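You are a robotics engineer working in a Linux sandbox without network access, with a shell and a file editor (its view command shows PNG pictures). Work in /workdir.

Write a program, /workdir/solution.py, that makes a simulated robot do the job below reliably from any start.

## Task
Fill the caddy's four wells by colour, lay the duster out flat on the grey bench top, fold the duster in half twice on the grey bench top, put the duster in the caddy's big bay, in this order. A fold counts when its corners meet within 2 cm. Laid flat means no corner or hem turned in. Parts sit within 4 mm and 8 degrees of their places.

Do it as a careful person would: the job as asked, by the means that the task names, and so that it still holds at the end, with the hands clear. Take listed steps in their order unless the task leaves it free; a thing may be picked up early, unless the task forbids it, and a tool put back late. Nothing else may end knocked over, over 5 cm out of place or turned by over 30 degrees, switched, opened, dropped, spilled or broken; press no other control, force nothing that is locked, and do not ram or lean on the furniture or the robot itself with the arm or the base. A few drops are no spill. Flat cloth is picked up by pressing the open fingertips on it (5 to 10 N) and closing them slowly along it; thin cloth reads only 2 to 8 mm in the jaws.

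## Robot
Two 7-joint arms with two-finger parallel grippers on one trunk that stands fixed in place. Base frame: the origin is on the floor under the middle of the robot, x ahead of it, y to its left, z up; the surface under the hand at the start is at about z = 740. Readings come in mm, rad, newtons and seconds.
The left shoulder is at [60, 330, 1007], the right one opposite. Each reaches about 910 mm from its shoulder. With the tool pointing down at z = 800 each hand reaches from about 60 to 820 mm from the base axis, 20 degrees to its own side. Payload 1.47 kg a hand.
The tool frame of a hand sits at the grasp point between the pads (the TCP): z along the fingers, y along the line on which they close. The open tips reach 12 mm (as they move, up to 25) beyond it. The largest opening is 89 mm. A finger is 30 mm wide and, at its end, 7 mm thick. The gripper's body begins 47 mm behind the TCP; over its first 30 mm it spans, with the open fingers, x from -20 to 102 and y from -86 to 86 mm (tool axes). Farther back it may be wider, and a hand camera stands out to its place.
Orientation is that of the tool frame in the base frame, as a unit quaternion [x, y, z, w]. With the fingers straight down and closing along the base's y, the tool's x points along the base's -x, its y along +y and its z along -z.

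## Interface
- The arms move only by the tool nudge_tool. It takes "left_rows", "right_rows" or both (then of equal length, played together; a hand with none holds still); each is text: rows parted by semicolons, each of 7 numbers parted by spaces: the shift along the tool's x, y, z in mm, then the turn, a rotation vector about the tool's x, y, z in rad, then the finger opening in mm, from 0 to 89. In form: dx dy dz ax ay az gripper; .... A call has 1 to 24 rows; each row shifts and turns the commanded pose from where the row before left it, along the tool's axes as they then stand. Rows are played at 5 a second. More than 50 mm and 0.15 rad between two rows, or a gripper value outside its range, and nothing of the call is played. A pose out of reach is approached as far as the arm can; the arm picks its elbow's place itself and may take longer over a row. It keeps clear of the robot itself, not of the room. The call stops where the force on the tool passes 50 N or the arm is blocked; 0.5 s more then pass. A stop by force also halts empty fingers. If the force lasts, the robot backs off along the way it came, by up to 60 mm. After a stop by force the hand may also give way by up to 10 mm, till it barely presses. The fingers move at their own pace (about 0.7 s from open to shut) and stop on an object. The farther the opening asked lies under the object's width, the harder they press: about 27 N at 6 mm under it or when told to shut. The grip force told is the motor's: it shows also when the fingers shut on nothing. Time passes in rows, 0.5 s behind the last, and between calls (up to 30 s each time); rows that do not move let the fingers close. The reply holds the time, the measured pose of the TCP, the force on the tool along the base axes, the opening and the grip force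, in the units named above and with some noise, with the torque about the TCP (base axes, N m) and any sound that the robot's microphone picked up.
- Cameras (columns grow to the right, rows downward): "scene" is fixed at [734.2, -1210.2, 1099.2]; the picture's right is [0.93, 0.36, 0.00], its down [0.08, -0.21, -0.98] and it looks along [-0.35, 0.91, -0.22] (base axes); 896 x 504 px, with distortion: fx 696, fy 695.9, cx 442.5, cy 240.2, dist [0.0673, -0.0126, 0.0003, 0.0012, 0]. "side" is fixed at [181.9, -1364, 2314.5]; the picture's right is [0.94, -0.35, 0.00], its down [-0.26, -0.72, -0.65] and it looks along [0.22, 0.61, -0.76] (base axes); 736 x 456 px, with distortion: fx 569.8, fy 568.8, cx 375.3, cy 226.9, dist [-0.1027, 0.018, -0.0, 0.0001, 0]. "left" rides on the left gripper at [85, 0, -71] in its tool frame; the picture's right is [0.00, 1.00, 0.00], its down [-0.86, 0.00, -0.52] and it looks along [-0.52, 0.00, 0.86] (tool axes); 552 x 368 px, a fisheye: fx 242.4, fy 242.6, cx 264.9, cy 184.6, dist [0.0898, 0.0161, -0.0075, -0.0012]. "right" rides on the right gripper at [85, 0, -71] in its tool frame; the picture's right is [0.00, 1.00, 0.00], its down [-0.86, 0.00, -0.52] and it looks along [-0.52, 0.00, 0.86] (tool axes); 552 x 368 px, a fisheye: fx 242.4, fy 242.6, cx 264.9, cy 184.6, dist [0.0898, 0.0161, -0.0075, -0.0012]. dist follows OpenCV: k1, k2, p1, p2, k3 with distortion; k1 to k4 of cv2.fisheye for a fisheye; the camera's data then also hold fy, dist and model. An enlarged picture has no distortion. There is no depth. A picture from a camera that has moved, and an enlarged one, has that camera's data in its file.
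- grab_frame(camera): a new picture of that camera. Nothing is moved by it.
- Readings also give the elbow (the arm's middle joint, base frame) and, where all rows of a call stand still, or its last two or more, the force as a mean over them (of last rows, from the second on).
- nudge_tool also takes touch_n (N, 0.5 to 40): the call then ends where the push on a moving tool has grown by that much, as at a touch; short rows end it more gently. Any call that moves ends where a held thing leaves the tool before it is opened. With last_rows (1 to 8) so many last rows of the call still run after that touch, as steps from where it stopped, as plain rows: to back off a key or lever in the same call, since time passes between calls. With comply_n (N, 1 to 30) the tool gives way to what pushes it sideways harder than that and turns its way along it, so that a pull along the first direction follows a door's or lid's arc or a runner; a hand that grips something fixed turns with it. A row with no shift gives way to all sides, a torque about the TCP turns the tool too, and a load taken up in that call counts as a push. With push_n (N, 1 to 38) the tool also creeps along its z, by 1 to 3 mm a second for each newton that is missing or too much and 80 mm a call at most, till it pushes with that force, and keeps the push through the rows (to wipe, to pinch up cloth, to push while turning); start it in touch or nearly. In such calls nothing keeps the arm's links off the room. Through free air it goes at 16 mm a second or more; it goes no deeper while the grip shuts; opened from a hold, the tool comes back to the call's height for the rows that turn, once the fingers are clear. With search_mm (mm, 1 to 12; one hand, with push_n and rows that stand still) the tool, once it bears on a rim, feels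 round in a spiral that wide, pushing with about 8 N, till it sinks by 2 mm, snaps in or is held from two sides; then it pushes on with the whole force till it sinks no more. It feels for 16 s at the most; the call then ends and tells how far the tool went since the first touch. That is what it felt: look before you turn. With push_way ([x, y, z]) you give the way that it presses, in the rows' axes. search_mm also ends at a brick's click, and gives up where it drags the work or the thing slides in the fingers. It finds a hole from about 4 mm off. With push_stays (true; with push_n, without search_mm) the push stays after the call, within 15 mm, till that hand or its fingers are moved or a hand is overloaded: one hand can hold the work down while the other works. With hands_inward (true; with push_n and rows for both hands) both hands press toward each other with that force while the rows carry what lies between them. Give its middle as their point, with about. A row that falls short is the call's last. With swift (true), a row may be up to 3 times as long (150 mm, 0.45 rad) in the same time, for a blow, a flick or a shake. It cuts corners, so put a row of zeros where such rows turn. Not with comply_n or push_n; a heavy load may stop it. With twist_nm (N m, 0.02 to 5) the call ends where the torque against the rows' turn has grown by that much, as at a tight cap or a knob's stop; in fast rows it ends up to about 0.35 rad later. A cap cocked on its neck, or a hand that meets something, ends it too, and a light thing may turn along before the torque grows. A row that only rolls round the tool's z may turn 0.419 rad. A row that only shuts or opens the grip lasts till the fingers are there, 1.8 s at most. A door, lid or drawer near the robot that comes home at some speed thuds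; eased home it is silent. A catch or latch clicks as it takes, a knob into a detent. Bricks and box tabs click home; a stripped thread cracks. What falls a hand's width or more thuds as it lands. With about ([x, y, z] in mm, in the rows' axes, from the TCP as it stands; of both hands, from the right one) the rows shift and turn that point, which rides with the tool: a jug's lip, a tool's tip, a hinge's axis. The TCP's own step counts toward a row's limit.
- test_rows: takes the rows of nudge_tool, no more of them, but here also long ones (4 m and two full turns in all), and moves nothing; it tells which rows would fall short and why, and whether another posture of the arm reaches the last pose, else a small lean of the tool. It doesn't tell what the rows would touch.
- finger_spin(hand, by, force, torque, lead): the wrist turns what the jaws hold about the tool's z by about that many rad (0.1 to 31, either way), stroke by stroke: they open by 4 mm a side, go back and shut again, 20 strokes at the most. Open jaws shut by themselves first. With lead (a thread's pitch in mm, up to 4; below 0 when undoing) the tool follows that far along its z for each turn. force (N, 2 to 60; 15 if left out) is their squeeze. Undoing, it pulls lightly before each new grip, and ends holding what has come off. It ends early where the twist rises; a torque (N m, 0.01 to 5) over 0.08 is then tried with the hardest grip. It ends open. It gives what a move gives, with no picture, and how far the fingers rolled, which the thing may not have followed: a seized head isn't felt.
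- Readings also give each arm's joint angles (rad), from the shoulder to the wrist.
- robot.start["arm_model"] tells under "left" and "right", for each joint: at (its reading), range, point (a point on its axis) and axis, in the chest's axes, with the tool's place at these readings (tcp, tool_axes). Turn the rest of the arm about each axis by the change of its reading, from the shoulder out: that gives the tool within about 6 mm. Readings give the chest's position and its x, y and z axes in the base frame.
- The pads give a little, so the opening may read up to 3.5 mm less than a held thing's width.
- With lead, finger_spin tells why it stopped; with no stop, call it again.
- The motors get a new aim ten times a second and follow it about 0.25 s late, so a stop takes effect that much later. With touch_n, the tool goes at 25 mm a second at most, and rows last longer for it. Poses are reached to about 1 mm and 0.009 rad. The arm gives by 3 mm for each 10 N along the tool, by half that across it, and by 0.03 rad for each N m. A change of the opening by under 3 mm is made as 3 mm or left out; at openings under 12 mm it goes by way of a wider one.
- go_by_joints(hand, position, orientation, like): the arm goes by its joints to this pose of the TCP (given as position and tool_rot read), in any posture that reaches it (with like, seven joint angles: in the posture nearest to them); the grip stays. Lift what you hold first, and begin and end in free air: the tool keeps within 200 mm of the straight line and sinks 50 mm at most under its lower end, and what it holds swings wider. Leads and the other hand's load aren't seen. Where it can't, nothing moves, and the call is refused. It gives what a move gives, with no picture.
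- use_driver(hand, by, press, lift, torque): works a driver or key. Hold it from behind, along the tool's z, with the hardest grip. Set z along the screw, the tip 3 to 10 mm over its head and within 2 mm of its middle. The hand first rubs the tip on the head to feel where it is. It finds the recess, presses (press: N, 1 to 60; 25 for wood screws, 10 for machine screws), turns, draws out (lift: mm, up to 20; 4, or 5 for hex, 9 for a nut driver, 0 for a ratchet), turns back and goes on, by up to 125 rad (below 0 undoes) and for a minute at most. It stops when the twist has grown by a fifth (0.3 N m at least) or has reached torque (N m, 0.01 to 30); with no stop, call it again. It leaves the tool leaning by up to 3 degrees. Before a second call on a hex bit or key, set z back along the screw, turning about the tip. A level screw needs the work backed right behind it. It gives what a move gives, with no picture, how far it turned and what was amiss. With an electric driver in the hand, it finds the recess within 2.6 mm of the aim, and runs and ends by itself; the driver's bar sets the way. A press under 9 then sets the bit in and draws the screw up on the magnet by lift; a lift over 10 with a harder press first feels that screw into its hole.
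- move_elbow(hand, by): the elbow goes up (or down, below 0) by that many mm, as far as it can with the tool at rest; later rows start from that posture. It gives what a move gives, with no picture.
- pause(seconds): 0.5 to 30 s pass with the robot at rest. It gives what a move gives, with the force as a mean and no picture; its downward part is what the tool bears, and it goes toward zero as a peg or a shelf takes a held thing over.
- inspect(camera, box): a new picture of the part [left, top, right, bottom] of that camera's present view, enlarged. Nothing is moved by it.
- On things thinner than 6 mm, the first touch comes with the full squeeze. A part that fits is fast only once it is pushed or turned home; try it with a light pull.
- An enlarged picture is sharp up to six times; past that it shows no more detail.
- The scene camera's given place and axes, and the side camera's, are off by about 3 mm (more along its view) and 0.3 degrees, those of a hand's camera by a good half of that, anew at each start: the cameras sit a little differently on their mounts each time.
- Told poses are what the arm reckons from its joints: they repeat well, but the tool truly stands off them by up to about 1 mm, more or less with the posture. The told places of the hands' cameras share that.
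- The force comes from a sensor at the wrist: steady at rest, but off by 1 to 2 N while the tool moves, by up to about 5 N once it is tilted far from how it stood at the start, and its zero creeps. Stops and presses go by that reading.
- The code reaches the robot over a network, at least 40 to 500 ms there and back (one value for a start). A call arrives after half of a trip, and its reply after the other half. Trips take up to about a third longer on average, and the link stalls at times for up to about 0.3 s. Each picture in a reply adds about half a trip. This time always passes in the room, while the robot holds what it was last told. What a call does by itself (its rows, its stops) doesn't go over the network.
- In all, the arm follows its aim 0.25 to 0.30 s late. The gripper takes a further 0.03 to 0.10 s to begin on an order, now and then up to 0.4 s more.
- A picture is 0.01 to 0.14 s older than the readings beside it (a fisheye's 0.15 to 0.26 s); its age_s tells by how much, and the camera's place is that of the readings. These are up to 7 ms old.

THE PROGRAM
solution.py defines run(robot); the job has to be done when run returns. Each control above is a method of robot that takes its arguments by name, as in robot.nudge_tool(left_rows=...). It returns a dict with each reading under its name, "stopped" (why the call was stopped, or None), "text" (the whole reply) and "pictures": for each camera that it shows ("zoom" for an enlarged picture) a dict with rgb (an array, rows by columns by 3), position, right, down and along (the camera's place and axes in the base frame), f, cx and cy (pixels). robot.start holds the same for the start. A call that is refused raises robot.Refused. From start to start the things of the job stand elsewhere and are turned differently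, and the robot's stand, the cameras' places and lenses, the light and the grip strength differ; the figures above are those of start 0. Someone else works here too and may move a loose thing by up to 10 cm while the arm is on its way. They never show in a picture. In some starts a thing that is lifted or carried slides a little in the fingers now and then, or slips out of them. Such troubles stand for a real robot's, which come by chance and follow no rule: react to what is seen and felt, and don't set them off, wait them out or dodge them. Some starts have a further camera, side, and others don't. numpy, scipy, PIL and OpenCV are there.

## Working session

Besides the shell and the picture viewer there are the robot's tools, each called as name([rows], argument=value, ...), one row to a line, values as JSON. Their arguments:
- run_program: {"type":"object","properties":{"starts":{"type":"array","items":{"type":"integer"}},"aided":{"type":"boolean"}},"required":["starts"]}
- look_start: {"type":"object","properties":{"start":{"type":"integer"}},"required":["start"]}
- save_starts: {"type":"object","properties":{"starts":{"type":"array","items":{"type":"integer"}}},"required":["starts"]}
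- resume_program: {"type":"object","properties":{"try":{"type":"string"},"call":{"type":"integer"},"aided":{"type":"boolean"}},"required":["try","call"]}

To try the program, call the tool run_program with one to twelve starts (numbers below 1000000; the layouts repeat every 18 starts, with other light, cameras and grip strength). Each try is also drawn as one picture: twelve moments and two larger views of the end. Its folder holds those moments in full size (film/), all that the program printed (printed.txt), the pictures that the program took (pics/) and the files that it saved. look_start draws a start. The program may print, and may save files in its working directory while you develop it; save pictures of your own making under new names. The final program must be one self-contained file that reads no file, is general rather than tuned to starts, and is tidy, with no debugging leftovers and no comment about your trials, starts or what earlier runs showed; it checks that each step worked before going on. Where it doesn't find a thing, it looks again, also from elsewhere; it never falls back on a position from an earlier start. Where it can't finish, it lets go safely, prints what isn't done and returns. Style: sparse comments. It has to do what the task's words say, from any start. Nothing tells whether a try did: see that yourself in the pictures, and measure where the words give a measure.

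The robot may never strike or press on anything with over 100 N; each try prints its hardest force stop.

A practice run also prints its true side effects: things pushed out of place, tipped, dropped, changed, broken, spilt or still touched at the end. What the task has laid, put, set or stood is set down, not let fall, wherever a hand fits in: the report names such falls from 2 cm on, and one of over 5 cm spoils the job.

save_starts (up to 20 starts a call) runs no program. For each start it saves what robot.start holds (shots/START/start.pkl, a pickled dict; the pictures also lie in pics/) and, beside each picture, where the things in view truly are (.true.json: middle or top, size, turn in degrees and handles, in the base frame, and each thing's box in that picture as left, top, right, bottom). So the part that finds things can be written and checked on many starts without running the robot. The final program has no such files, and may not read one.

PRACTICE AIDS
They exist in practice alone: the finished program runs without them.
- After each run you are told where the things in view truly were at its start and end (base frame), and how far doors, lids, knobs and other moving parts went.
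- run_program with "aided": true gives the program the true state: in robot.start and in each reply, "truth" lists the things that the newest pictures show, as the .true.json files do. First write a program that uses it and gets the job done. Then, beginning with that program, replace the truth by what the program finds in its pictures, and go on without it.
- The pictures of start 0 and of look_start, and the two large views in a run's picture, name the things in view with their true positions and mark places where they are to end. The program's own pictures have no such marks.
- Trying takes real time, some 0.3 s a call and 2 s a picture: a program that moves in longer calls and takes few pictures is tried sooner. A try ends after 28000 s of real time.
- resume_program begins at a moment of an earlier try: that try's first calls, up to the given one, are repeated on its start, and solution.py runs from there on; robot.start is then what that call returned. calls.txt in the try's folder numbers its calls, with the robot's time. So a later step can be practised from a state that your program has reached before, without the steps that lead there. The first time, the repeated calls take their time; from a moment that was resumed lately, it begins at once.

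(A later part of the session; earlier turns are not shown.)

```bash
cd /workdir/dev; cat e_cloth.py
```

```text
# ---------------------------------------------------------------- holding the duster

PINCH, BITE, OVERHANG = 36, 20, 25
MOVES, ROUNDS = 24, 6
VAR = dict(open2=52, stow=1)
NEARBY = np.array(sorted(itertools.product(range(-54, 55, 2), repeat=2), key=norm), float)


def ahead_by(deg):
    """The turn that swings fingers from straight down toward straight ahead."""
    return turn(vec(0, -1, 0), deg)


class Hold:
    """Where and how a hand pinches. sweep is how far the hand moves while its fingers close."""

    def __init__(self, hand, xy, yaw, lean, opening, cost):
        self.hand, self.xy, self.yaw, self.lean, self.opening, self.cost = hand, xy, yaw, lean, opening, cost
        self.sweep, self.length = vec(0, 0), None


class Hands:
    """Pinching, carrying and laying cloth with one hand or both."""

    def __init__(self, rig, bench):
        self.rig, self.bench = rig, bench
        self.holds = []

    def options(self, h, spot, closing, opening, slack=0, spin=0.0):
        """Holds that close along about this direction. spot gives the place for a direction; spin is a turn to come."""
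        chain, found = self.rig.chain[h], []
        for off in range(-slack, slack + 1, 15):
            xy = spot(way(heading(closing) + off))
            if xy is None:
                continue
            outward = heading(xy - chain.shoulder[:2])
            for flip in (90, -90):
                yaw = wrap(heading(closing) + off + flip, outward)
                twist = max(abs(yaw - outward), abs(yaw + spin - outward))
                for lean in range(0, 37 * (twist < 140), 3):
                    R = tool(yaw, lean, yaw + 180 * (abs(yaw - outward) > 90))
                    p = at(xy, 14 * abs(R[2, 0])) - R @ FINGERTIP
                    if chain.spare(p, R) > 18 and self.bench.room(p + gripper_points(opening) @ R.T) > 6:
                        cost = 0.015 * lean + 0.012 * abs(off) + 0.002 * max(0, twist - 90)
                        found.append(Hold(h, xy, yaw, lean * (1 if abs(yaw - outward) <= 90 else -1), opening, cost))
                        break
        return found

    def choose(self, *options):
        """The cheapest choice of one hold per hand that the arms can take together."""
        choices = [holds for holds in itertools.product(*options)
                   if len(holds) == 1 or norm(holds[0].xy + holds[0].sweep - holds[1].xy - holds[1].sweep) > 145]
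        for holds in sorted(choices, key=lambda holds: sum(k.cost for k in holds))[:12]:
            bones = [self.rig.chain[k.hand].bones(*self.hover(k, 0)) for k in holds]
            if all(b is not None for b in bones) and (
                    len(bones) == 1 or np.linalg.norm(bones[0][:, None] - bones[1], axis=2).min() > 155):
                return list(holds)
        return []

    def hover(self, k, height):
        return self.rig.fingertips(k.hand, k.xy, height, k.yaw, k.lean)

    def approach(self, holds):
        rig = self.rig
        if len(holds) == 1:
            rig.make_way(holds[0].hand)
        return not rig.move({k.hand: rig.legs_to(k.hand, *self.hover(k, 150 + 60 * (self.bench.from_caddy(k.xy) < 120)), k.opening)
                             + [self.hover(k, 20)] for k in holds}, step=45)

    def touch(self, holds):
        for k in holds:
            self.rig.move({k.hand: [self.hover(k, 14), self.hover(k, -12)]}, step=4, touch_n=3, rest=0)
            log('touch', k.hand, k.xy, k.yaw, k.lean, self.rig.pose(k.hand)[0][2] - self.hover(k, 0)[0][2])

    def close(self, holds, force=7):
        rig = self.rig
        shares = np.r_[0, 0, np.linspace(0, 1, int(holds[0].opening / 4.2) + 1)[1:], 1, 1]
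        paths = {}
        for k in holds:
            p, R = rig.pose(k.hand)
            paths[k.hand] = [(p + np.r_[k.sweep, 0] * s, R, k.opening * (1 - s)) for s in shares]
            k.xy = k.xy + k.sweep
        rig.nudge(paths, push_n=force)
        self.holds += holds
        log('pinched', [rig.width(k.hand) for k in holds])
        return self.all_held()

    def pinch(self, holds):
        if not self.approach(holds):
            return False
        self.touch(holds)
        return self.close(holds)

    def slide(self, hold, target, spin):
        """Presses the open fingertips on the folded duster and slides it, as one piece, to a place."""
        rig, h = self.rig, hold.hand
        if not self.approach([hold]):
            return False
        self.touch([hold])
        p, R = rig.pose(h)
        tips = p + R @ FINGERTIP
        shares = np.linspace(0, 1, int(max(norm(target - hold.xy) / 12, abs(spin) / 5)) + 3)
        path = []
        for s in np.r_[0, shares, 1]:
            Q = rig.fingertips(h, hold.xy + s * (target - hold.xy), 0, hold.yaw + s * spin, hold.lean)[1]
            rise = 14 * (abs(Q[2, 0]) - abs(R[2, 0]))
            path.append((tips + np.r_[s * (target - hold.xy), rise] - Q @ FINGERTIP, Q, hold.opening))
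        why = rig.nudge({h: path}, push_n=4)
        self.back_off([h])
        return not why

    def take_overhang(self, holds):
        """Grips all layers by their faces where they jut out over the bench's edge. A hold's xy is on their rim."""
        rig, tilt = self.rig, ahead_by(45)
        along, across = tilt @ -UP, tilt @ vec(1, 0, 0)

        def pose(k, shift, opening):
            R = tilt @ tool(k.yaw, k.lean)
            lower_tip = at(k.xy, 0) + BITE * along + shift
            return lower_tip + opening / 2 * across - R @ FINGERTIP, R, opening
        if len(holds) == 1:
            rig.make_way(holds[0].hand)
        before, lifted = -45 * along - 7 * across, vec(5, 0, 22)
        if rig.move({k.hand: rig.legs_to(k.hand, *pose(k, before + (40, 0, 150), 48)) + [pose(k, before, 48)] for k in holds}, step=45):
            return False
        if rig.move({k.hand: [pose(k, -7 * across, 48), pose(k, lifted, 48)] for k in holds}, step=9, rest=0):
            return False
        snap('lifted', holds, 110)
        rig.nudge({k.hand: [pose(k, lifted, w) for w in (40, 32, 24, 16, 8, 0, 0)] for k in holds})
        for k in holds:
            k.xy = k.xy + (BITE * along + lifted)[:2]
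        self.holds += holds
        log('pinched', [rig.width(k.hand) for k in holds], truth='duster')
        return self.all_held()

    def has(self, hold):
        return 0.55 < self.rig.width(hold.hand) < 25

    def all_held(self):
        return all(map(self.has, self.holds))

    def middle(self):
        return np.mean([k.xy for k in self.holds], 0)

    def apart(self):
        return norm(self.holds[0].xy - self.holds[1].xy)

    def carry(self, *stations, step=30.0, rest=1):
        """Takes the holds as one piece through stations of (middle, height[, turn[, tilt]])."""
        legs = {k.hand: [] for k in self.holds}
        for xy, height, *more in stations:
            spin = more.pop(0) if more else 0
            M, middle = turn(UP, spin)[:2, :2], self.middle()
            for k in self.holds:
                k.xy, k.yaw, k.sweep = xy + M @ (k.xy - middle), k.yaw + spin, M @ k.sweep
                legs[k.hand].append(self.rig.fingertips(k.hand, k.xy, height, k.yaw, k.lean, *more))
        why = self.rig.move(legs, step=step, rest=rest)
        if why or not self.all_held():
            log('carry failed', why and why[:60], [self.rig.width(k.hand) for k in self.holds])
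        elif height > 100:
            self.rig.raise_elbows()
        return not why and self.all_held()

    def tauten(self, most):
        """Draws the left hand away from the right till the cloth between them pulls."""
        rig = self.rig
        left, right = sorted(self.holds, key=lambda k: k.hand)
        apart, (p, _) = unit(left.xy - right.xy), rig.pose('left')
        if most > 4:
            why = rig.move({'left': (p + most * np.r_[apart, 0],)}, step=3.5, touch_n=3, rest=0)
            left.xy = left.xy + ((rig.pose('left')[0] - p)[:2] @ apart - 5 * bool(why)) * apart
            log('taut', norm(rig.pose('left')[0] - p), norm(left.xy - right.xy), bool(why), rig.width('left'), rig.width('right'))
        return self.all_held()

    def let_go(self, iron=False):
        """Opens the fingers. With iron they press on the cloth meanwhile, which spreads the pleat out again."""
        rig, paths = self.rig, {}
        if iron:
            opening = self.holds[0].opening
            shares = np.r_[0, 0, 0, np.linspace(13 / opening, 1.1, int(opening / 6)), 1.1]
            for k in self.holds:
                p, R = rig.pose(k.hand)
                paths[k.hand] = [(p - np.r_[k.sweep, 0] * s, R, k.opening * s) for s in shares]
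            rig.nudge(paths, push_n=4)
        else:
            rig.set_fingers(**{k.hand: 20 for k in self.holds})
        self.back_off([k.hand for k in self.holds])
        self.holds = []

    def back_off(self, hands):
        rig, legs = self.rig, {}
        for h in hands:
            p, R = rig.pose(h)
            clear = p - 60 * R[:, 2]
            legs[h] = [(p - 30 * R[:, 2],), (rig.within_reach(h, at(clear, max(clear[2] - BENCH, 185)), R),)]
        rig.move(legs, rest=0)
        rig.part_hands()

    def set_down(self, near):
        """After a failed move: lays down what is still held, and frees the hands."""
        rig = self.rig
        for k in self.holds:
            p, R = rig.pose(k.hand)
            k.xy, k.yaw, k.lean = (p + R @ FINGERTIP)[:2], yaw_of(R), 0
        height = min(rig.pose(k.hand)[0][2] for k in self.holds) - BENCH - FINGERTIP[2]
        if height > 45:
            self.carry((self.middle(), max(height, 420)), (near, 420), (near + (0, 90), 30))
        self.let_go()


class Air:
    """Taking hold of the duster while it hangs from the other hand."""

    def __init__(self, rig, hands, xy):
        self.rig, self.hands, self.top, self.misses = rig, hands, at(xy, 600), 0

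    @staticmethod
    def pointing(tips, toward, dip, roll=0):
        R = tool(toward, 90 - dip) @ turn(UP, roll)
        return tips - R @ FINGERTIP, R

    def tips(self, h):
        p, R = self.rig.pose(h)
        return p + R @ FINGERTIP

    def hang(self, h):
        return not self.rig.move({h: self.pointing(self.top, -45 * SIDE[h], 35)}, step=35) and self.hands.all_held()

    def viewpoints(self, h):
        for toward in -SIDE[h] * vec(5, 50, 95):
            R = tool(toward, 72)
            yield at(self.top[:2] - 260 * way(toward), 495 + 30 * SIDE[h]) - R @ self.rig.mount[h][0], R

    def survey(self, h):
        """The hanging duster's shape, and its lowest point."""
        pics = []
        for p, R in self.viewpoints(h):
            if not self.rig.swing(h, p, R):
                self.rig.move({h: (p, R)}, step=45)
            pics.append(self.rig.picture(h))
        shape = carve(self.top, pics)
        if len(shape) < 200 or not self.hands.all_held():
            return None, None
        tip = shape[shape[:, 2] < shape[:, 2].min() + 7].mean(0)
        show_air(pics, shape, tip)
        return shape, tip

    def take(self, h, tips, toward, dip, thickest):
        """Brings the open fingers in from the side and shuts them."""
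        rig, (p, R) = self.rig, self.pointing(tips, toward, dip)
        outside = p - 130 * R[:, 2], R
        if not rig.swing(h, *outside):
            log('no swing', h, outside[0], toward)
            return False
        if not rig.move({h: [(*outside, 89), (p, R)]}, step=18):
            snap('reach', [Hold(h, 0, 0, 0, 0, 0)], 200, True)
            rig.set_fingers(**{h: 0})
            hold = Hold(h, tips[:2], toward, 90 - dip, 89, 0)
            log('pinched', [rig.width(h)], tips - self.top, toward, rig.now[h + '_elbow'], truth='duster')
            if self.hands.has(hold) and rig.width(h) < thickest:
                self.hands.holds.append(hold)
                self.misses = 0
                return True
            self.misses += not self.hands.has(hold)
            rig.set_fingers(**{h: 89})
        rig.move({h: outside}, step=25)
        return False

    def take_tip(self):
        for above, thickest in ((15, 6), (28, 12)):
            shape, tip = self.survey('right')
            if shape is None:
                break
            neck = shape[abs(shape[:, 2] - tip[2] - above) < 7]
            neck = neck[np.linalg.norm(neck - tip, axis=1) < 50].mean(0)
            if self.take('right', np.r_[neck[:2] + 24 * way(80), tip[2] + above - 5], 80, 12, thickest):
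                return True
        return False

    def hand_over(self):
        """The right hand rises with its corner while the left one sinks and lets go."""
        rig, hands = self.rig, self.hands
        span = min(norm(self.tips('left') - self.tips('right')) - 10, 250)
        low = self.top + span * vec(0, 0.7, -0.7)
        if rig.move({'left': [self.pointing(self.top + span * vec(0, 0.6, -0.5), -45, 50), self.pointing(low, -45, 50)],
                     'right': [self.pointing(self.top + span * vec(0, -0.3, -0.5), 70, 35), self.pointing(self.top, 45, 45)]},
                    step=35, rest=0) or not hands.all_held():
            return False
        rig.set_fingers(left=50)
        hands.holds = hands.holds[1:]
        rig.move({'left': (rig.pose('left')[0] + (-60, 90, 30),)}, rest=0)
        return hands.all_held()

    def take_side(self):
        """Takes the flute that stands out most from the line between the held corner and the lowest one."""
        tried = []
        for thickest in (3.6, 4.2, 8):
            shape, tip = self.survey('left')
            if shape is None:
                break
            side = shape[(shape[:, 2] > tip[2] + 50) & (shape[:, 2] < self.top[2] - 172)]
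            if len(side) == 0:
                break
            share = (self.top[2] - side[:, 2:]) / (self.top[2] - tip[2])
            out = (side - self.top - share * (tip - self.top))[:, :2]
            toward = min((-5, -95), key=lambda a: (out @ way(a)).min() + 20 * tried.count(a))
            reach = -out @ way(toward)
            level = np.percentile(side[reach > reach.max() - 5, 2], 10) + 10
            fin = side[(abs(side[:, 2] - level) < 14) & (reach > reach.max() - 16), :2]
            spot = fin.mean(0)
            spot += way(toward) * ((fin @ way(toward)).min() - spot @ way(toward) + 31 + 14 * self.misses)
            log('side', reach.max(), toward, level - tip[2], self.top[2] - tip[2], np.ptp(fin @ perp(way(toward))))
            if self.take('left', np.r_[spot, level], toward, 20, thickest):
                return True
            tried.append(toward)
        return False

    def level(self):
        """Brings both holds side by side. The fingers point down before they turn, which spares the elbows."""
        rig, hands = self.rig, self.hands
        half, legs = min(norm(self.tips('left') - self.tips('right')) - 10, 280) / 2, {}
        for k in hands.holds:
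            k.xy, k.lean = self.top[:2] + (-40, SIDE[k.hand] * half), 25
            yaw, k.yaw = k.yaw, -90 * SIDE[k.hand]
            upright = tool(yaw, 25, k.yaw)
            legs[k.hand] = [(at(k.xy, 380) - upright @ FINGERTIP, upright), hands.hover(k, 360)]
< truncated lines 329-394 >
...(worth, holds, way to the body)."""
        hems = []
        for a, b in itertools.permutations(self.outline.sites(), 2):
            length, along = norm(b.xy - a.xy), unit(b.xy - a.xy)
            if 170 < length < DUSTER + 12 and min(a.forth @ along, -b.back @ along) > 0.955:
                worth = 0.8 + 0.005 * (length - 200) + 0.4 * (a.square + b.square)
                hems.append((worth * ((0.25 + a.clean) * (0.25 + b.clean)) ** 0.6, a.xy, b.xy))
        best, tried = (0.0, None, None), []
        for worth, a, b in sorted(hems, key=lambda v: -v[0]):
            if worth < max(best[0], 0.8) or len(tried) > 7:
                break
            if all(norm(a - p) + norm(b - q) > 35 for p, q in tried):
                tried.append((a, b))
                cost, holds = self.hem_holds(a, b)
                worth *= max(0.2, 1 - 0.05 * cost) * self.untried(a) * self.untried(b)
                if holds and worth > best[0]:
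                    best = worth, holds, perp(unit(b - a))
        return best

    def best_side(self):
        """The hem to hold so that the flawed corners of a nearly flat duster trail."""
        corners, flaws = self.outline.corners(), self.outline.flaws()
        best = 0.0, None, None
        for i in range(4):
            a, b = corners[i - 1], corners[i]
            cost, holds = self.hem_holds(a, b)
            along = unit(b - a)
            worth = (5 - (flaws[i - 1] + flaws[i]) * (1 - 0.4 * abs(along[0])) - 0.17 * cost) * self.untried(a) * self.untried(b)
            log('  side', heading(-perp(along)), cost, bool(holds), worth)
            if holds and worth > best[0]:
                best = worth, holds, perp(along)
        return best

    def untried(self, site):
        return 0.75 ** sum(norm(site - xy) < 60 for xy in self.missed)

    def pinch(self, holds):
        if self.hands.pinch(holds):
            return True
        self.missed += [k.xy for k in holds if not self.hands.has(k)]
        return False

    def lay_hem(self, body):
        """Lifts a hem and lays the duster out from it. body is the way from the hem to the rest."""
        hands = self.hands
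        left, right = sorted(hands.holds, key=lambda k: k.hand)
        here, spin = hands.middle(), wrap(90 - heading(left.xy - right.xy))
        back = vec(np.sign((turn(UP, spin)[:2, :2] @ body)[0]), 0)
        return (hands.carry((here + 25 * body, 90), (here + 70 * body, 305), (self.place, 305, spin))
                and hands.tauten(30) and self.lay(back, 305))

    def lay(self, back, height):
        """Trails the hanging duster out flat, over the bench's edge if it is to lie on that side."""
        hands = self.hands
        snap('hang2', hands.holds)
        end = self.place - (DUSTER / 2 - 12) * back
        end[1] = max(end[1], self.bench.caddy_side + 85 + hands.apart() / 2)
        if back[0] < 0:
            edge = vec(self.bench.front, end[1])
            run = [(edge - (35, 0), height), (edge - (35, 0), height - 110), (edge + (90, 0), 90)]
        else:
            run = [(end + 370 * back, height), (end + 360 * back, 258), (end + 260 * back, 225)]
        if not hands.carry(run[0], step=40, rest=2) or not hands.carry(*run[1:], (end + 60 * back, 28), (end, 3), step=24):
            return False
        hands.let_go(iron=all(k.opening < 89 for k in hands.holds))
        self.near, self.missed = vec(self.place[0], end[1]), []
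        self.pulls = self.pulls + 1 if back[0] > 0 else 0
        return True

    def first_hold(self):
        """A wide pinch, by the left hand if it can, near the place that stands out most."""
        o, options = self.outline, []
        rated = [((0.3 + 0.3 * s.clean + 0.4 * s.square + 0.006 * norm(s.xy - o.middle)) * self.untried(s.xy) ** 2, s)
                 for s in o.sites()]
        for (worth, site), h in itertools.product(sorted(rated, key=lambda v: -v[0])[:10], HANDS):
            holds = self.hands.options(h, self.spot_by(site.xy, 46), site.forth, 46, 90)
            for k in holds:
                k.cost += 0.03 * norm(k.xy - site.xy) + 0.002 * abs(k.yaw + 45 * SIDE[h])
            options += [(worth - 0.2 * k.cost - 2 * (h == 'right'), k) for k in self.hands.choose(holds)]
        if not options:
            raise GiveUp('the duster is out of reach')
        hold = max(options, key=lambda v: v[0])[1]
        show(self.outline, [hold], 'unfurl')
        return hold

    def unfurl(self):
        """Lets the duster hang, hands it over by its lowest corner, takes its side and lays it out."""
        hands, hold = self.hands, self.first_hold()
        if not self.pinch([hold]):
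            return False
        drift = unit(self.near - hold.xy)
        if not hands.carry((hold.xy + 40 * drift, 200), (hold.xy + 50 * drift, 400), rest=0):
            return False
        air = Air(self.rig, hands, vec(590, max(self.bench.caddy_side + 170, 20)))
        if not air.hang(hold.hand) or hold.hand == 'left' and not (air.take_tip() and air.hand_over()):
            return False
        if not (air.take_side() and air.level() and hands.tauten(150)):
            return False
        return self.lay(vec(-1 if hands.apart() < 285 else 1, 0), 345)

    def is_flat(self):
        o = self.outline
        if o.share < 0.92:
            return False
        lengths = o.lengths()
        log('flat?', o.share, np.round(lengths), np.round(o.gaps()), o.creased(), o.flaws().tolist(), truth='duster')
        return (min(lengths) > DUSTER - 21 and min(lengths[:2] + lengths[2:]) > 2 * (DUSTER - 14)
                and max(o.gaps()) < 6.8 and o.creased() < 600)

    def lay_flat(self):
        best, stalls = 0.0, 0
        for _ in range(MOVES):
            o = self.look()
            if self.is_flat():
                show(o, [], 'FLAT')
                return True
            stalls = stalls + 1 if o.share < min(best + 0.04, 0.8) else 0
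            best = max(best, o.share)
            worth, holds, body = self.best_side() if o.share > 0.89 else self.best_hem()
            if worth > 0.95 + 0.35 * stalls:
                show(o, holds, 'hem %.2f' % worth)
                done = self.pinch(holds) and self.lay_hem(body)
            else:
                best, stalls = 0.0, 0
                done = self.unfurl()
            if not done and self.hands.holds:
                self.hands.set_down(self.place)
        show(self.look(), [], 'end')
        return False

    def crease(self, across):
        """The line that halves the duster: its middle, its direction, and its length."""
        lines = self.outline.lines()
        i = max(range(4), key=lambda i: perp(lines[i][1]) @ across)
        (a, da), (b, db), (c, dc), (d, dd) = lines[i:] + lines[:i]
        along = unit(da - dc)
        ends = [m + e * cross(along, (a + c) / 2 - m) / cross(along, e) for m, e in ((d, dd), (b, db))]
        return (ends[0] + ends[1]) / 2, along, norm(ends[1] - ends[0])

    def still_there(self, pic):
        """Compares what a hand's camera sees round the open fingers with the outline."""
        o = self.outline
        seen, bare = (o.plan.take(pic, m) > 0.5 for m in (pic['masks']['orange'], pic['masks']['pale'] | pic['masks']['navy']))
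        near = np.linalg.norm(o.plan.xy - pic['position'][:2], axis=2) < 190
        spare = ndimage.binary_dilation(o.mask, iterations=12), ndimage.binary_erosion(o.mask, iterations=6)
        astray = np.count_nonzero(near & (seen & ~spare[0] | bare & spare[1])) * o.plan.cell ** 2
        log('astray', astray)
        return astray < 2000

    @staticmethod
    def ends(hold, pic):
        """How far the duster reaches to either side of a hold, along the way that the fingers close."""
        steps = np.arange(-190, 190, 0.5)
        lines = [hold.xy + steps[:, None] * way(hold.yaw + 90) + d * way(hold.yaw) for d in (-8, 0, 8)]
        seen = np.mean([sample(pic, 'orange', np.c_[line, np.full(len(line), BENCH + 2)]) for line in lines], 0) > 0.5
        return steps[seen][[0, -1]] if seen.any() else vec(0, 0)

    def between_fingers(self, hold, pic):
        """Where the picture shows the middle between the open fingertips, from where it should be."""
        p, R = self.rig.pose(hold.hand)
        steps = np.arange(0, hold.opening / 2 + 10, 0.2)
        shut = [sample(pic, 'orange', p + R @ (8, 0, 12) - side * steps[:, None] * R[:, 1]) < 0.5 for side in (1, -1)]
        gaps = [steps[s.argmax()] for s in shut]
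        return (gaps[0] - gaps[1]) / 2 if abs(sum(gaps) - hold.opening) < 16 and abs(gaps[0] - gaps[1]) < 10 else 0.0

    def grip(self, holds, force, centre=None):
        """Pinches the laid-out duster, unless it has been moved meanwhile. centre is a shift from its true middle."""
        hands = self.hands
        there = bool(holds) and hands.approach(holds)
        pics = [self.rig.picture(k.hand) for k in holds]
        if not there or not self.still_there(pics[0]):
            if holds:
                hands.back_off([k.hand for k in holds])
            return False
        for k, pic in zip(holds, pics):
            if centre is not None:
                ends = self.ends(k, pic)
                shift = ends.mean() - self.between_fingers(k, pic)
                log('centre', k.hand, k.xy, k.yaw, ends, self.between_fingers(k, pic), truth='duster')
                k.xy, k.length = k.xy + centre + np.clip(shift, -15, 15) * way(k.yaw + 90), np.ptp(ends)
        hands.touch(holds)
        return hands.close(holds, force)

    def has_both_layers(self):
        """A pinch that has the lower layer too draws the ends in."""
        hands, hold = self.hands, self.hands.holds[0]
        ends = self.ends(hold, self.rig.picture(hold.hand))
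        log('drawn', hold.opening, hold.length - np.ptp(ends), ends.mean(), truth='duster')
        if hold.length - np.ptp(ends) > 0.45 * hold.opening:
            return True
        hands.let_go(iron=True)
        return False

    def fold(self, toward, end, drag):
        """Lifts the duster by its crease, so that the halves hang together, and trails both down the same way."""
        hands = self.hands
        spin = wrap(heading(toward) - hands.holds[0].yaw - 90, 0, 180)
        start, tilt = end - drag * toward, turn(np.r_[perp(toward), 0], 35)
        if not hands.carry((hands.middle(), 160), (start - 165 * toward, 160, spin), step=22, rest=2):
            return False
        snap('hang', hands.holds, 130)
        if not hands.carry((start - 125 * toward, 115), (start - 15 * toward, 25, 0, tilt), (end - 15 * toward, 14, 0, tilt),
                           (end, 4, 0, tilt), step=15):
            return False
        hands.let_go()
        self.near = end - 65 * toward
        return True

    def fold_first(self, attempt):
        middle, along, length = self.crease(vec(1, 0))
        along = along * np.sign(along[1])
        holds = self.hands.choose(*[
            self.hands.options(h, lambda _: middle + SIDE[h] * (length / 2 - 20) * along, perp(along), 36) for h in HANDS])
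        end = vec(max(self.bench.front + 35, 450), self.place[1])
        return self.grip(holds, 7, vec(1, 0)) and self.fold(vec(-1, 0), end, 45)

    def fold_second(self, attempt):
        middle, along, _ = self.crease(vec(0, 1))
        holds = self.hands.choose(self.hands.options('left', lambda _: middle, perp(along), VAR['open2']))
        end = vec(middle[0], max(self.bench.caddy_side + 90, 10))
        return self.grip(holds, 14, vec(0, 2)) and self.has_both_layers() and self.fold(vec(0, -1), end, 85)

    def stow(self, attempt):
        hands, bay, ahead = self.hands, self.bench.bay, self.bench.ahead
        middle, along, _ = self.crease(vec(0, 1))
        body = perp(along) * np.sign(perp(along)[1])
        spin = wrap(heading(ahead) - heading(body))
        if VAR['stow']:
            return self.stow_level()
        if not self.grip(hands.choose(hands.options('right', lambda _: middle - 33 * body, body, 68, 0, spin)), 9):
            return False
        if not hands.carry((middle, 80), (middle + 10 * body, 240), (bay + 40 * ahead, 240, spin),
                           (bay + 60 * ahead, 125), step=35, rest=2):
            return False
        if not hands.carry((bay + 45 * ahead, 85), (bay - 5 * ahead, 28), (bay - 33 * ahead, 12), step=12):
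            return False
        hands.let_go(iron=True)
        self.near = bay
        return True

    def stow_level(self):
        hands, bay, ahead = self.hands, self.bench.bay, self.bench.ahead
        middle, along, _ = self.crease(vec(0, 1))
        closing = perp(along) if VAR['stow'] == 1 else along
        spin = wrap(heading(ahead) - heading(along), 0, 90)
        if not self.grip(hands.choose(hands.options('right', lambda _: middle, closing, 78, 0, spin)), 10):
            return False
        if not hands.carry((middle, 60), (middle, 200), (bay, 200, spin), (bay, 70), step=35, rest=2):
            return False
        snap('hang', hands.holds, 130)
        if not hands.carry((bay, 10), step=10):
            return False
        hands.let_go(iron=True)
        self.near = bay
        return True

    def folds(self):
        """How many times the duster lies neatly folded in half, by its outline; None if it lies any other way."""
        short, long = self.outline.size()
        filled = self.outline.share * DUSTER ** 2 / (short * long)
        log('size', short, long, filled, spread_of(), truth='duster')
        if self.is_flat():
            return 0
        if filled > 0.92 and abs(short - 148) < 9 and abs(long - 296) < 15:
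            return 1
        if filled > 0.88 and short > 135 and long < 168:
            return 2
        return None

    def in_bay(self):
        log('in bay', self.bench.in_bay(self.outline.rim).min(), self.outline.middle - self.bench.bay)
        return self.bench.in_bay(self.outline.rim).min() > 0

    def advance(self, step, folds):
        """Makes a step from a duster with so many folds, once more if it has stayed as it was."""
        for attempt in range(5):
            if step == self.stow:
                self.bench.review()
            done = step(attempt)
            if not done and self.hands.holds:
                self.hands.set_down(self.place)
            show(self.look(), [], step.__name__)
            if done or self.folds() != folds:
                return done
        return False

    def put_away(self):
        """Lays the duster out, folds it twice and stows it; starts afresh if a step comes out wrong."""
        for _ in range(ROUNDS):
            if not self.lay_flat():
                raise GiveUp('the duster could not be laid out flat')
            if (self.advance(self.fold_first, 0) and self.folds() == 1
                    and self.advance(self.fold_second, 1) and self.folds() == 2
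                    and self.advance(self.stow, 2) and self.folds() == 2 and self.in_bay()):
                return
        raise GiveUp('the duster could not be folded neatly')
```

```bash
cd /workdir/dev; sed -n 325,398p e_cloth.py; cat d_outline.py
```

```text
            k.xy, k.lean = self.top[:2] + (-40, SIDE[k.hand] * half), 25
            yaw, k.yaw = k.yaw, -90 * SIDE[k.hand]
            upright = tool(yaw, 25, k.yaw)
            legs[k.hand] = [(at(k.xy, 380) - upright @ FINGERTIP, upright), hands.hover(k, 360)]
        return not rig.move(legs, step=35) and hands.all_held()


# ---------------------------------------------------------------- laying out and folding

class Duster:
    def __init__(self, rig, bench):
        self.rig, self.bench, self.hands = rig, bench, Hands(rig, bench)
        self.place = vec(max(bench.front + DUSTER / 2 + 22, 570), max(bench.caddy_side + DUSTER / 2 + 75, 90))
        self.near = self.place
        self.outline, self.missed, self.pulls = None, [], 0

    def view(self, near):
        rig, R = self.rig, tool(0, 18)
        h, other = HANDS if near[1] > -80 else HANDS[::-1]
        p = rig.within_reach(h, rig.over(h, near - (50, 0), 370, R), R)
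        rig.move({h: rig.legs_to(h, p, R, 89), other: rig.legs_to(other, *rig.parked(other))}, step=48, rest=2)
        rig.straighten(*HANDS)
        return find_duster(rig.close_up(h, disc(near, 270, 0)), near, self.bench.level(near))

    def look(self):
        """Finds the whole duster from above."""
        elsewhere = [self.place + d for d in ((0, 300), (0, -300), (100, 0))]
        for _ in range(6):
            self.outline, whole = self.view(self.near)
            if self.outline is not None:
                self.near = self.outline.middle
                if whole:
                    return self.outline
            elif elsewhere:
                self.near = elsewhere.pop(0)
        raise GiveUp('the duster was not found')

    def spot_by(self, site, opening=PINCH):
        """Gives, for a closing direction, the place nearest to a site with both fingers well on the cloth."""
        places = site + NEARBY
        places = places[places[:, 0] > self.bench.front + 20]

        def spot(closing):
            feet = [a * (opening / 2 + 12) * closing + b * perp(closing) for a in (-1, 1) for b in (-12, 12)]
            good = np.all([self.outline.covers(places + f) for f in feet], 0)
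            return places[good.argmax()] if good.any() else None
        return spot

    def hem_holds(self, a, b):
        """The cheapest way to take a hem's ends so that the hands can then turn to face the robot."""
        along, plans = unit(b - a), []
        spots = self.spot_by(a), self.spot_by(b)
        for order in (HANDS, HANDS[::-1]):
            spin = wrap(90 - heading(-along * SIDE[order[0]]))
            if abs(spin) > 115:
                continue
            options = [self.hands.options(h, spot, along, PINCH, 90, spin) for h, spot in zip(order, spots)]
            for holds, inward in zip(options, (along, -along)):
                for k in holds:
                    closing = way(k.yaw + 90)
                    k.sweep = 16 * (closing @ inward) * closing
                    k.cost += 2 * abs(cross(closing, along) * (closing @ along))
            holds = self.hands.choose(*options)
            if holds:
                misses_edge = (order == HANDS) * (3 + 4 * self.pulls)
                plans.append((sum(k.cost for k in holds) + 0.002 * abs(spin) + misses_edge, holds))
        return min(plans, key=lambda v: v[0], default=(0, None))

    def best_hem(self):
        """The most promising free hem of a rumpled duster: (worth, holds, way to the body)."""
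        hems = []
        for a, b in itertools.permutations(self.outline.sites(), 2):
            length, along = norm(b.xy - a.xy), unit(b.xy - a.xy)
            if 170 < length < DUSTER + 12 and min(a.forth @ along, -b.back @ along) > 0.955:


# ---------------------------------------------------------------- the duster's outline

DUSTER = 300.0


def fit_line(points):
    middle = points.mean(0)
    d = np.linalg.svd(points - middle, full_matrices=False)[2][0]
    return middle, d * np.sign(d @ (points[-1] - points[0]))


def cross(a, b):
    return a[..., 0] * b[..., 1] - a[..., 1] * b[..., 0]


class Tip:
    """A convex corner of an outline, with the straight runs that leave it."""

    def __init__(self, rim, i):
        self.index, self.xy = i, rim[i]
        sides = [rim[(i + s * np.arange(len(rim) // 2)) % len(rim)] for s in (-1, 1)]
        lines = [fit_line(side[4:24]) for side in sides]
        self.back, self.forth = lines[0][1], lines[1][1]
        self.angle = math.degrees(math.acos(np.clip(self.back @ self.forth, -1, 1)))
        self.rough = max(abs(cross(d, side[4:24] - m)).max() for side, (m, d) in zip(sides, lines))
        meet = lines[0][0] + self.back * cross(lines[1][0] - lines[0][0], self.forth) / (cross(self.back, self.forth) + 1e-9)
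        self.blunt = norm(meet - self.xy)
        self.square = math.exp(-((self.angle - 88) / 19) ** 2 - (self.blunt / 14) ** 2 - (self.rough / 6) ** 2)


class Site:
    """A point of the rim that a hand might take, with the ways in which the rim runs on from it."""

    def __init__(self, outline, i, tip=None):
        self.xy, self.clean, self.square = outline.rim[i], outline.clean[i], tip.square if tip else 0.0
        self.back, self.forth = (tip.back, tip.forth) if tip else (-outline.forth[i], outline.forth[i])


class Outline:
    """The duster's rim as seen from above, counter-clockwise with a point every 2 mm."""

    def __init__(self, plan, mask):
        contour = max(cv2.findContours(mask.astype(np.uint8), cv2.RETR_EXTERNAL, cv2.CHAIN_APPROX_NONE)[0], key=len)
        rim = ndimage.gaussian_filter1d(plan.xy[contour[:, 0, 1], contour[:, 0, 0]], 1.2, axis=0, mode='wrap')
        if cross(rim, np.roll(rim, -1, 0)).sum() < 0:
            rim = rim[::-1]
        rim = np.vstack([rim, rim[:1]])
        run = np.r_[0, np.cumsum(np.linalg.norm(np.diff(rim, axis=0), axis=1))]
        self.rim = rim = np.stack([np.interp(np.arange(0, run[-1], 2.0), run, c) for c in rim.T], 1)
        self.plan, self.mask = plan, ndimage.binary_fill_holes(mask)
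        self.share = self.mask.sum() * plan.cell ** 2 / DUSTER ** 2
        self.middle = plan.xy[self.mask].mean(0)
        a, b = rim - np.roll(rim, 10, 0), np.roll(rim, -10, 0) - rim
        bend = np.arctan2(cross(a, b), (a * b).sum(1))
        peaks = (bend > 0.5) & (bend == ndimage.maximum_filter1d(bend, 21, mode='wrap'))
        self.tips = [Tip(rim, i) for i in np.flatnonzero(peaks)]
        self.forth = np.array([unit(d) for d in np.roll(rim, -7, 0) - np.roll(rim, 7, 0)])
        self.inward = self.forth[:, ::-1] * (-1, 1)

    def judge(self, red, bare):
        """Rates the rim: a single flat layer darkens the bench beside it hardly at all and has no edges behind it."""
        def blur(image, where, mm):
            weight = cv2.GaussianBlur(where.astype(np.float32), (0, 0), mm / self.plan.cell)
            return cv2.GaussianBlur(image * where, (0, 0), mm / self.plan.cell) / (weight + 1e-6)
        away = ndimage.distance_transform_edt(~self.mask) * self.plan.cell
        lit = self.plan.read(blur(red, bare & (away > 20) & (away < 45), 14), self.rim - 22 * self.inward)
        beside = np.mean([self.plan.read(red, self.rim - d * self.inward) for d in (4, 5, 6, 7)], 0)
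        self.halo = ndimage.uniform_filter1d(np.clip(1 - beside / (lit + 1e-6), 0, 0.3) + (lit < 20), 9, mode='wrap')
        shade = blur(np.log(red + 8), ndimage.binary_erosion(self.mask, iterations=2), 1.6)
        steep = np.hypot(*np.gradient(shade, self.plan.cell)) > 0.011
        self.creases = steep & ndimage.binary_erosion(self.mask, iterations=4)
        self.ruffled = blur(self.creases.astype(np.float32), self.mask, 11)
        behind = self.plan.read(self.ruffled, self.rim + 16 * self.inward)
        self.clean = ndimage.uniform_filter1d(np.exp(-(self.halo / 0.105) ** 2), 19, mode='wrap') * np.exp(-behind / 0.3)

    def sites(self):
        plain = [i for i in range(0, len(self.rim), 7) if all(norm(self.rim[i] - t.xy) > 30 for t in self.tips)]
        return [Site(self, t.index, t) for t in self.tips] + [Site(self, i) for i in plain]

    def covers(self, xy):
        return self.plan.read(self.mask, np.atleast_2d(xy)) > 0.5

    def box(self):
        """The corners of the smallest rectangle round the rim."""
        return cv2.boxPoints(cv2.minAreaRect(self.rim.astype(np.float32))).astype(float)

    def size(self):
        box = self.box()
        return sorted((norm(box[1] - box[0]), norm(box[2] - box[1])))

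    def sides(self):
        """The middles of the four sides of a roughly rectangular rim, counter-clockwise."""
        n = len(self.rim)
        ends = sorted(np.linalg.norm(self.rim - c, axis=1).argmin() for c in self.box())
        return [self.rim[(a + np.arange((b - a) % n + 1)) % n] for a, b in zip(ends, ends[1:] + ends[:1])]

    def lines(self):
        return [fit_line(side[len(side) // 8:-len(side) // 8]) for side in self.sides()]

    def corners(self):
        """Where the four straightened sides meet."""
        lines = self.lines()
        return np.array([m + d * cross(n - m, e) / (cross(d, e) + 1e-9)
                         for (m, d), (n, e) in zip(lines, lines[1:] + lines[:1])])

    def lengths(self):
        corners = self.corners()
        return np.linalg.norm(corners - np.roll(corners, 1, 0), axis=1)

    def gaps(self):
        """How far the rim falls short of each corner."""
        return np.array([np.linalg.norm(self.rim - c, axis=1).min() for c in self.corners()])

    def creased(self, near=None):
        """The area of the creases, in all or round a place."""
        places = self.plan.xy[self.creases]
        return self.plan.cell ** 2 * (len(places) if near is None else np.sum(np.linalg.norm(places - near, axis=1) < 110))

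    def flaws(self):
        """How badly each corner lies, from 0 to 1."""
        corners, lengths = self.corners(), self.lengths()
        short = np.clip(DUSTER - 9 - np.minimum(lengths, np.roll(lengths, -1)), 0, 12)
        shaded = [1 - self.clean[np.linalg.norm(self.rim - c, axis=1) < 70].mean() for c in corners]
        creased = np.array([self.creased(c) for c in corners])
        return np.minimum(np.maximum(self.gaps() - 4.5, 0) / 4 + creased / 600 + short * (0.02 + 0.08 * vec(*shaded)), 1)


def find_duster(pic, near, level=0.0):
    """The duster's outline in a picture from above, and whether all of it shows."""
    plan = Plan(near, 360, 1.5, level + 1)
    seen = ndimage.binary_opening(plan.take(pic, pic['masks']['orange']) > 0.5)
    patches = blobs(ndimage.binary_closing(seen, iterations=2), 1500)
    if not patches:
        return None, False
    sat = plan.take(pic, pic['hsv'][1])
    mask = max(patches, key=lambda b: np.maximum(sat[b[0]] - 0.55, 0).sum())[0]
    open_view = plan.take(pic, ~finger_mask(pic)) > 0.5
    open_view[[0, -1]] = open_view[:, [0, -1]] = False
    outline = Outline(plan, mask)
    outline.judge(plan.take(pic, pic['rgb'][..., 0]), plan.take(pic, pic['masks']['pale']) > 0.9)
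    return outline, np.count_nonzero(ndimage.binary_dilation(mask, iterations=3) & ~open_view) < 12


def carve(top, pics):
    """Points, 4 mm apart, of the space that the duster takes up as it hangs from a place."""
    points = top + np.moveaxis(np.mgrid[-140:141:4, -140:141:4, -440:-90:4], 0, -1)
    votes = np.zeros(points.shape[:3], int)
    for pic in pics:
        hue, sat, val = pic['hsv']
        cloth = ndimage.binary_closing((hue > 0) & (hue < 28) & (sat > 0.36) & (val > 0.14), iterations=2)
        verdict = np.where(ndimage.binary_fill_holes(cloth), 1, np.where(finger_mask(pic), 0, -9))
        votes += ndimage.map_coordinates(verdict, np.moveaxis(project(pic, points)[..., ::-1], -1, 0), order=0)
    labels, count = ndimage.label(votes >= 2, np.ones((3, 3, 3)))
    return points[labels == 1 + np.bincount(labels.ravel())[1:].argmax()] if count else np.zeros((0, 3))
```

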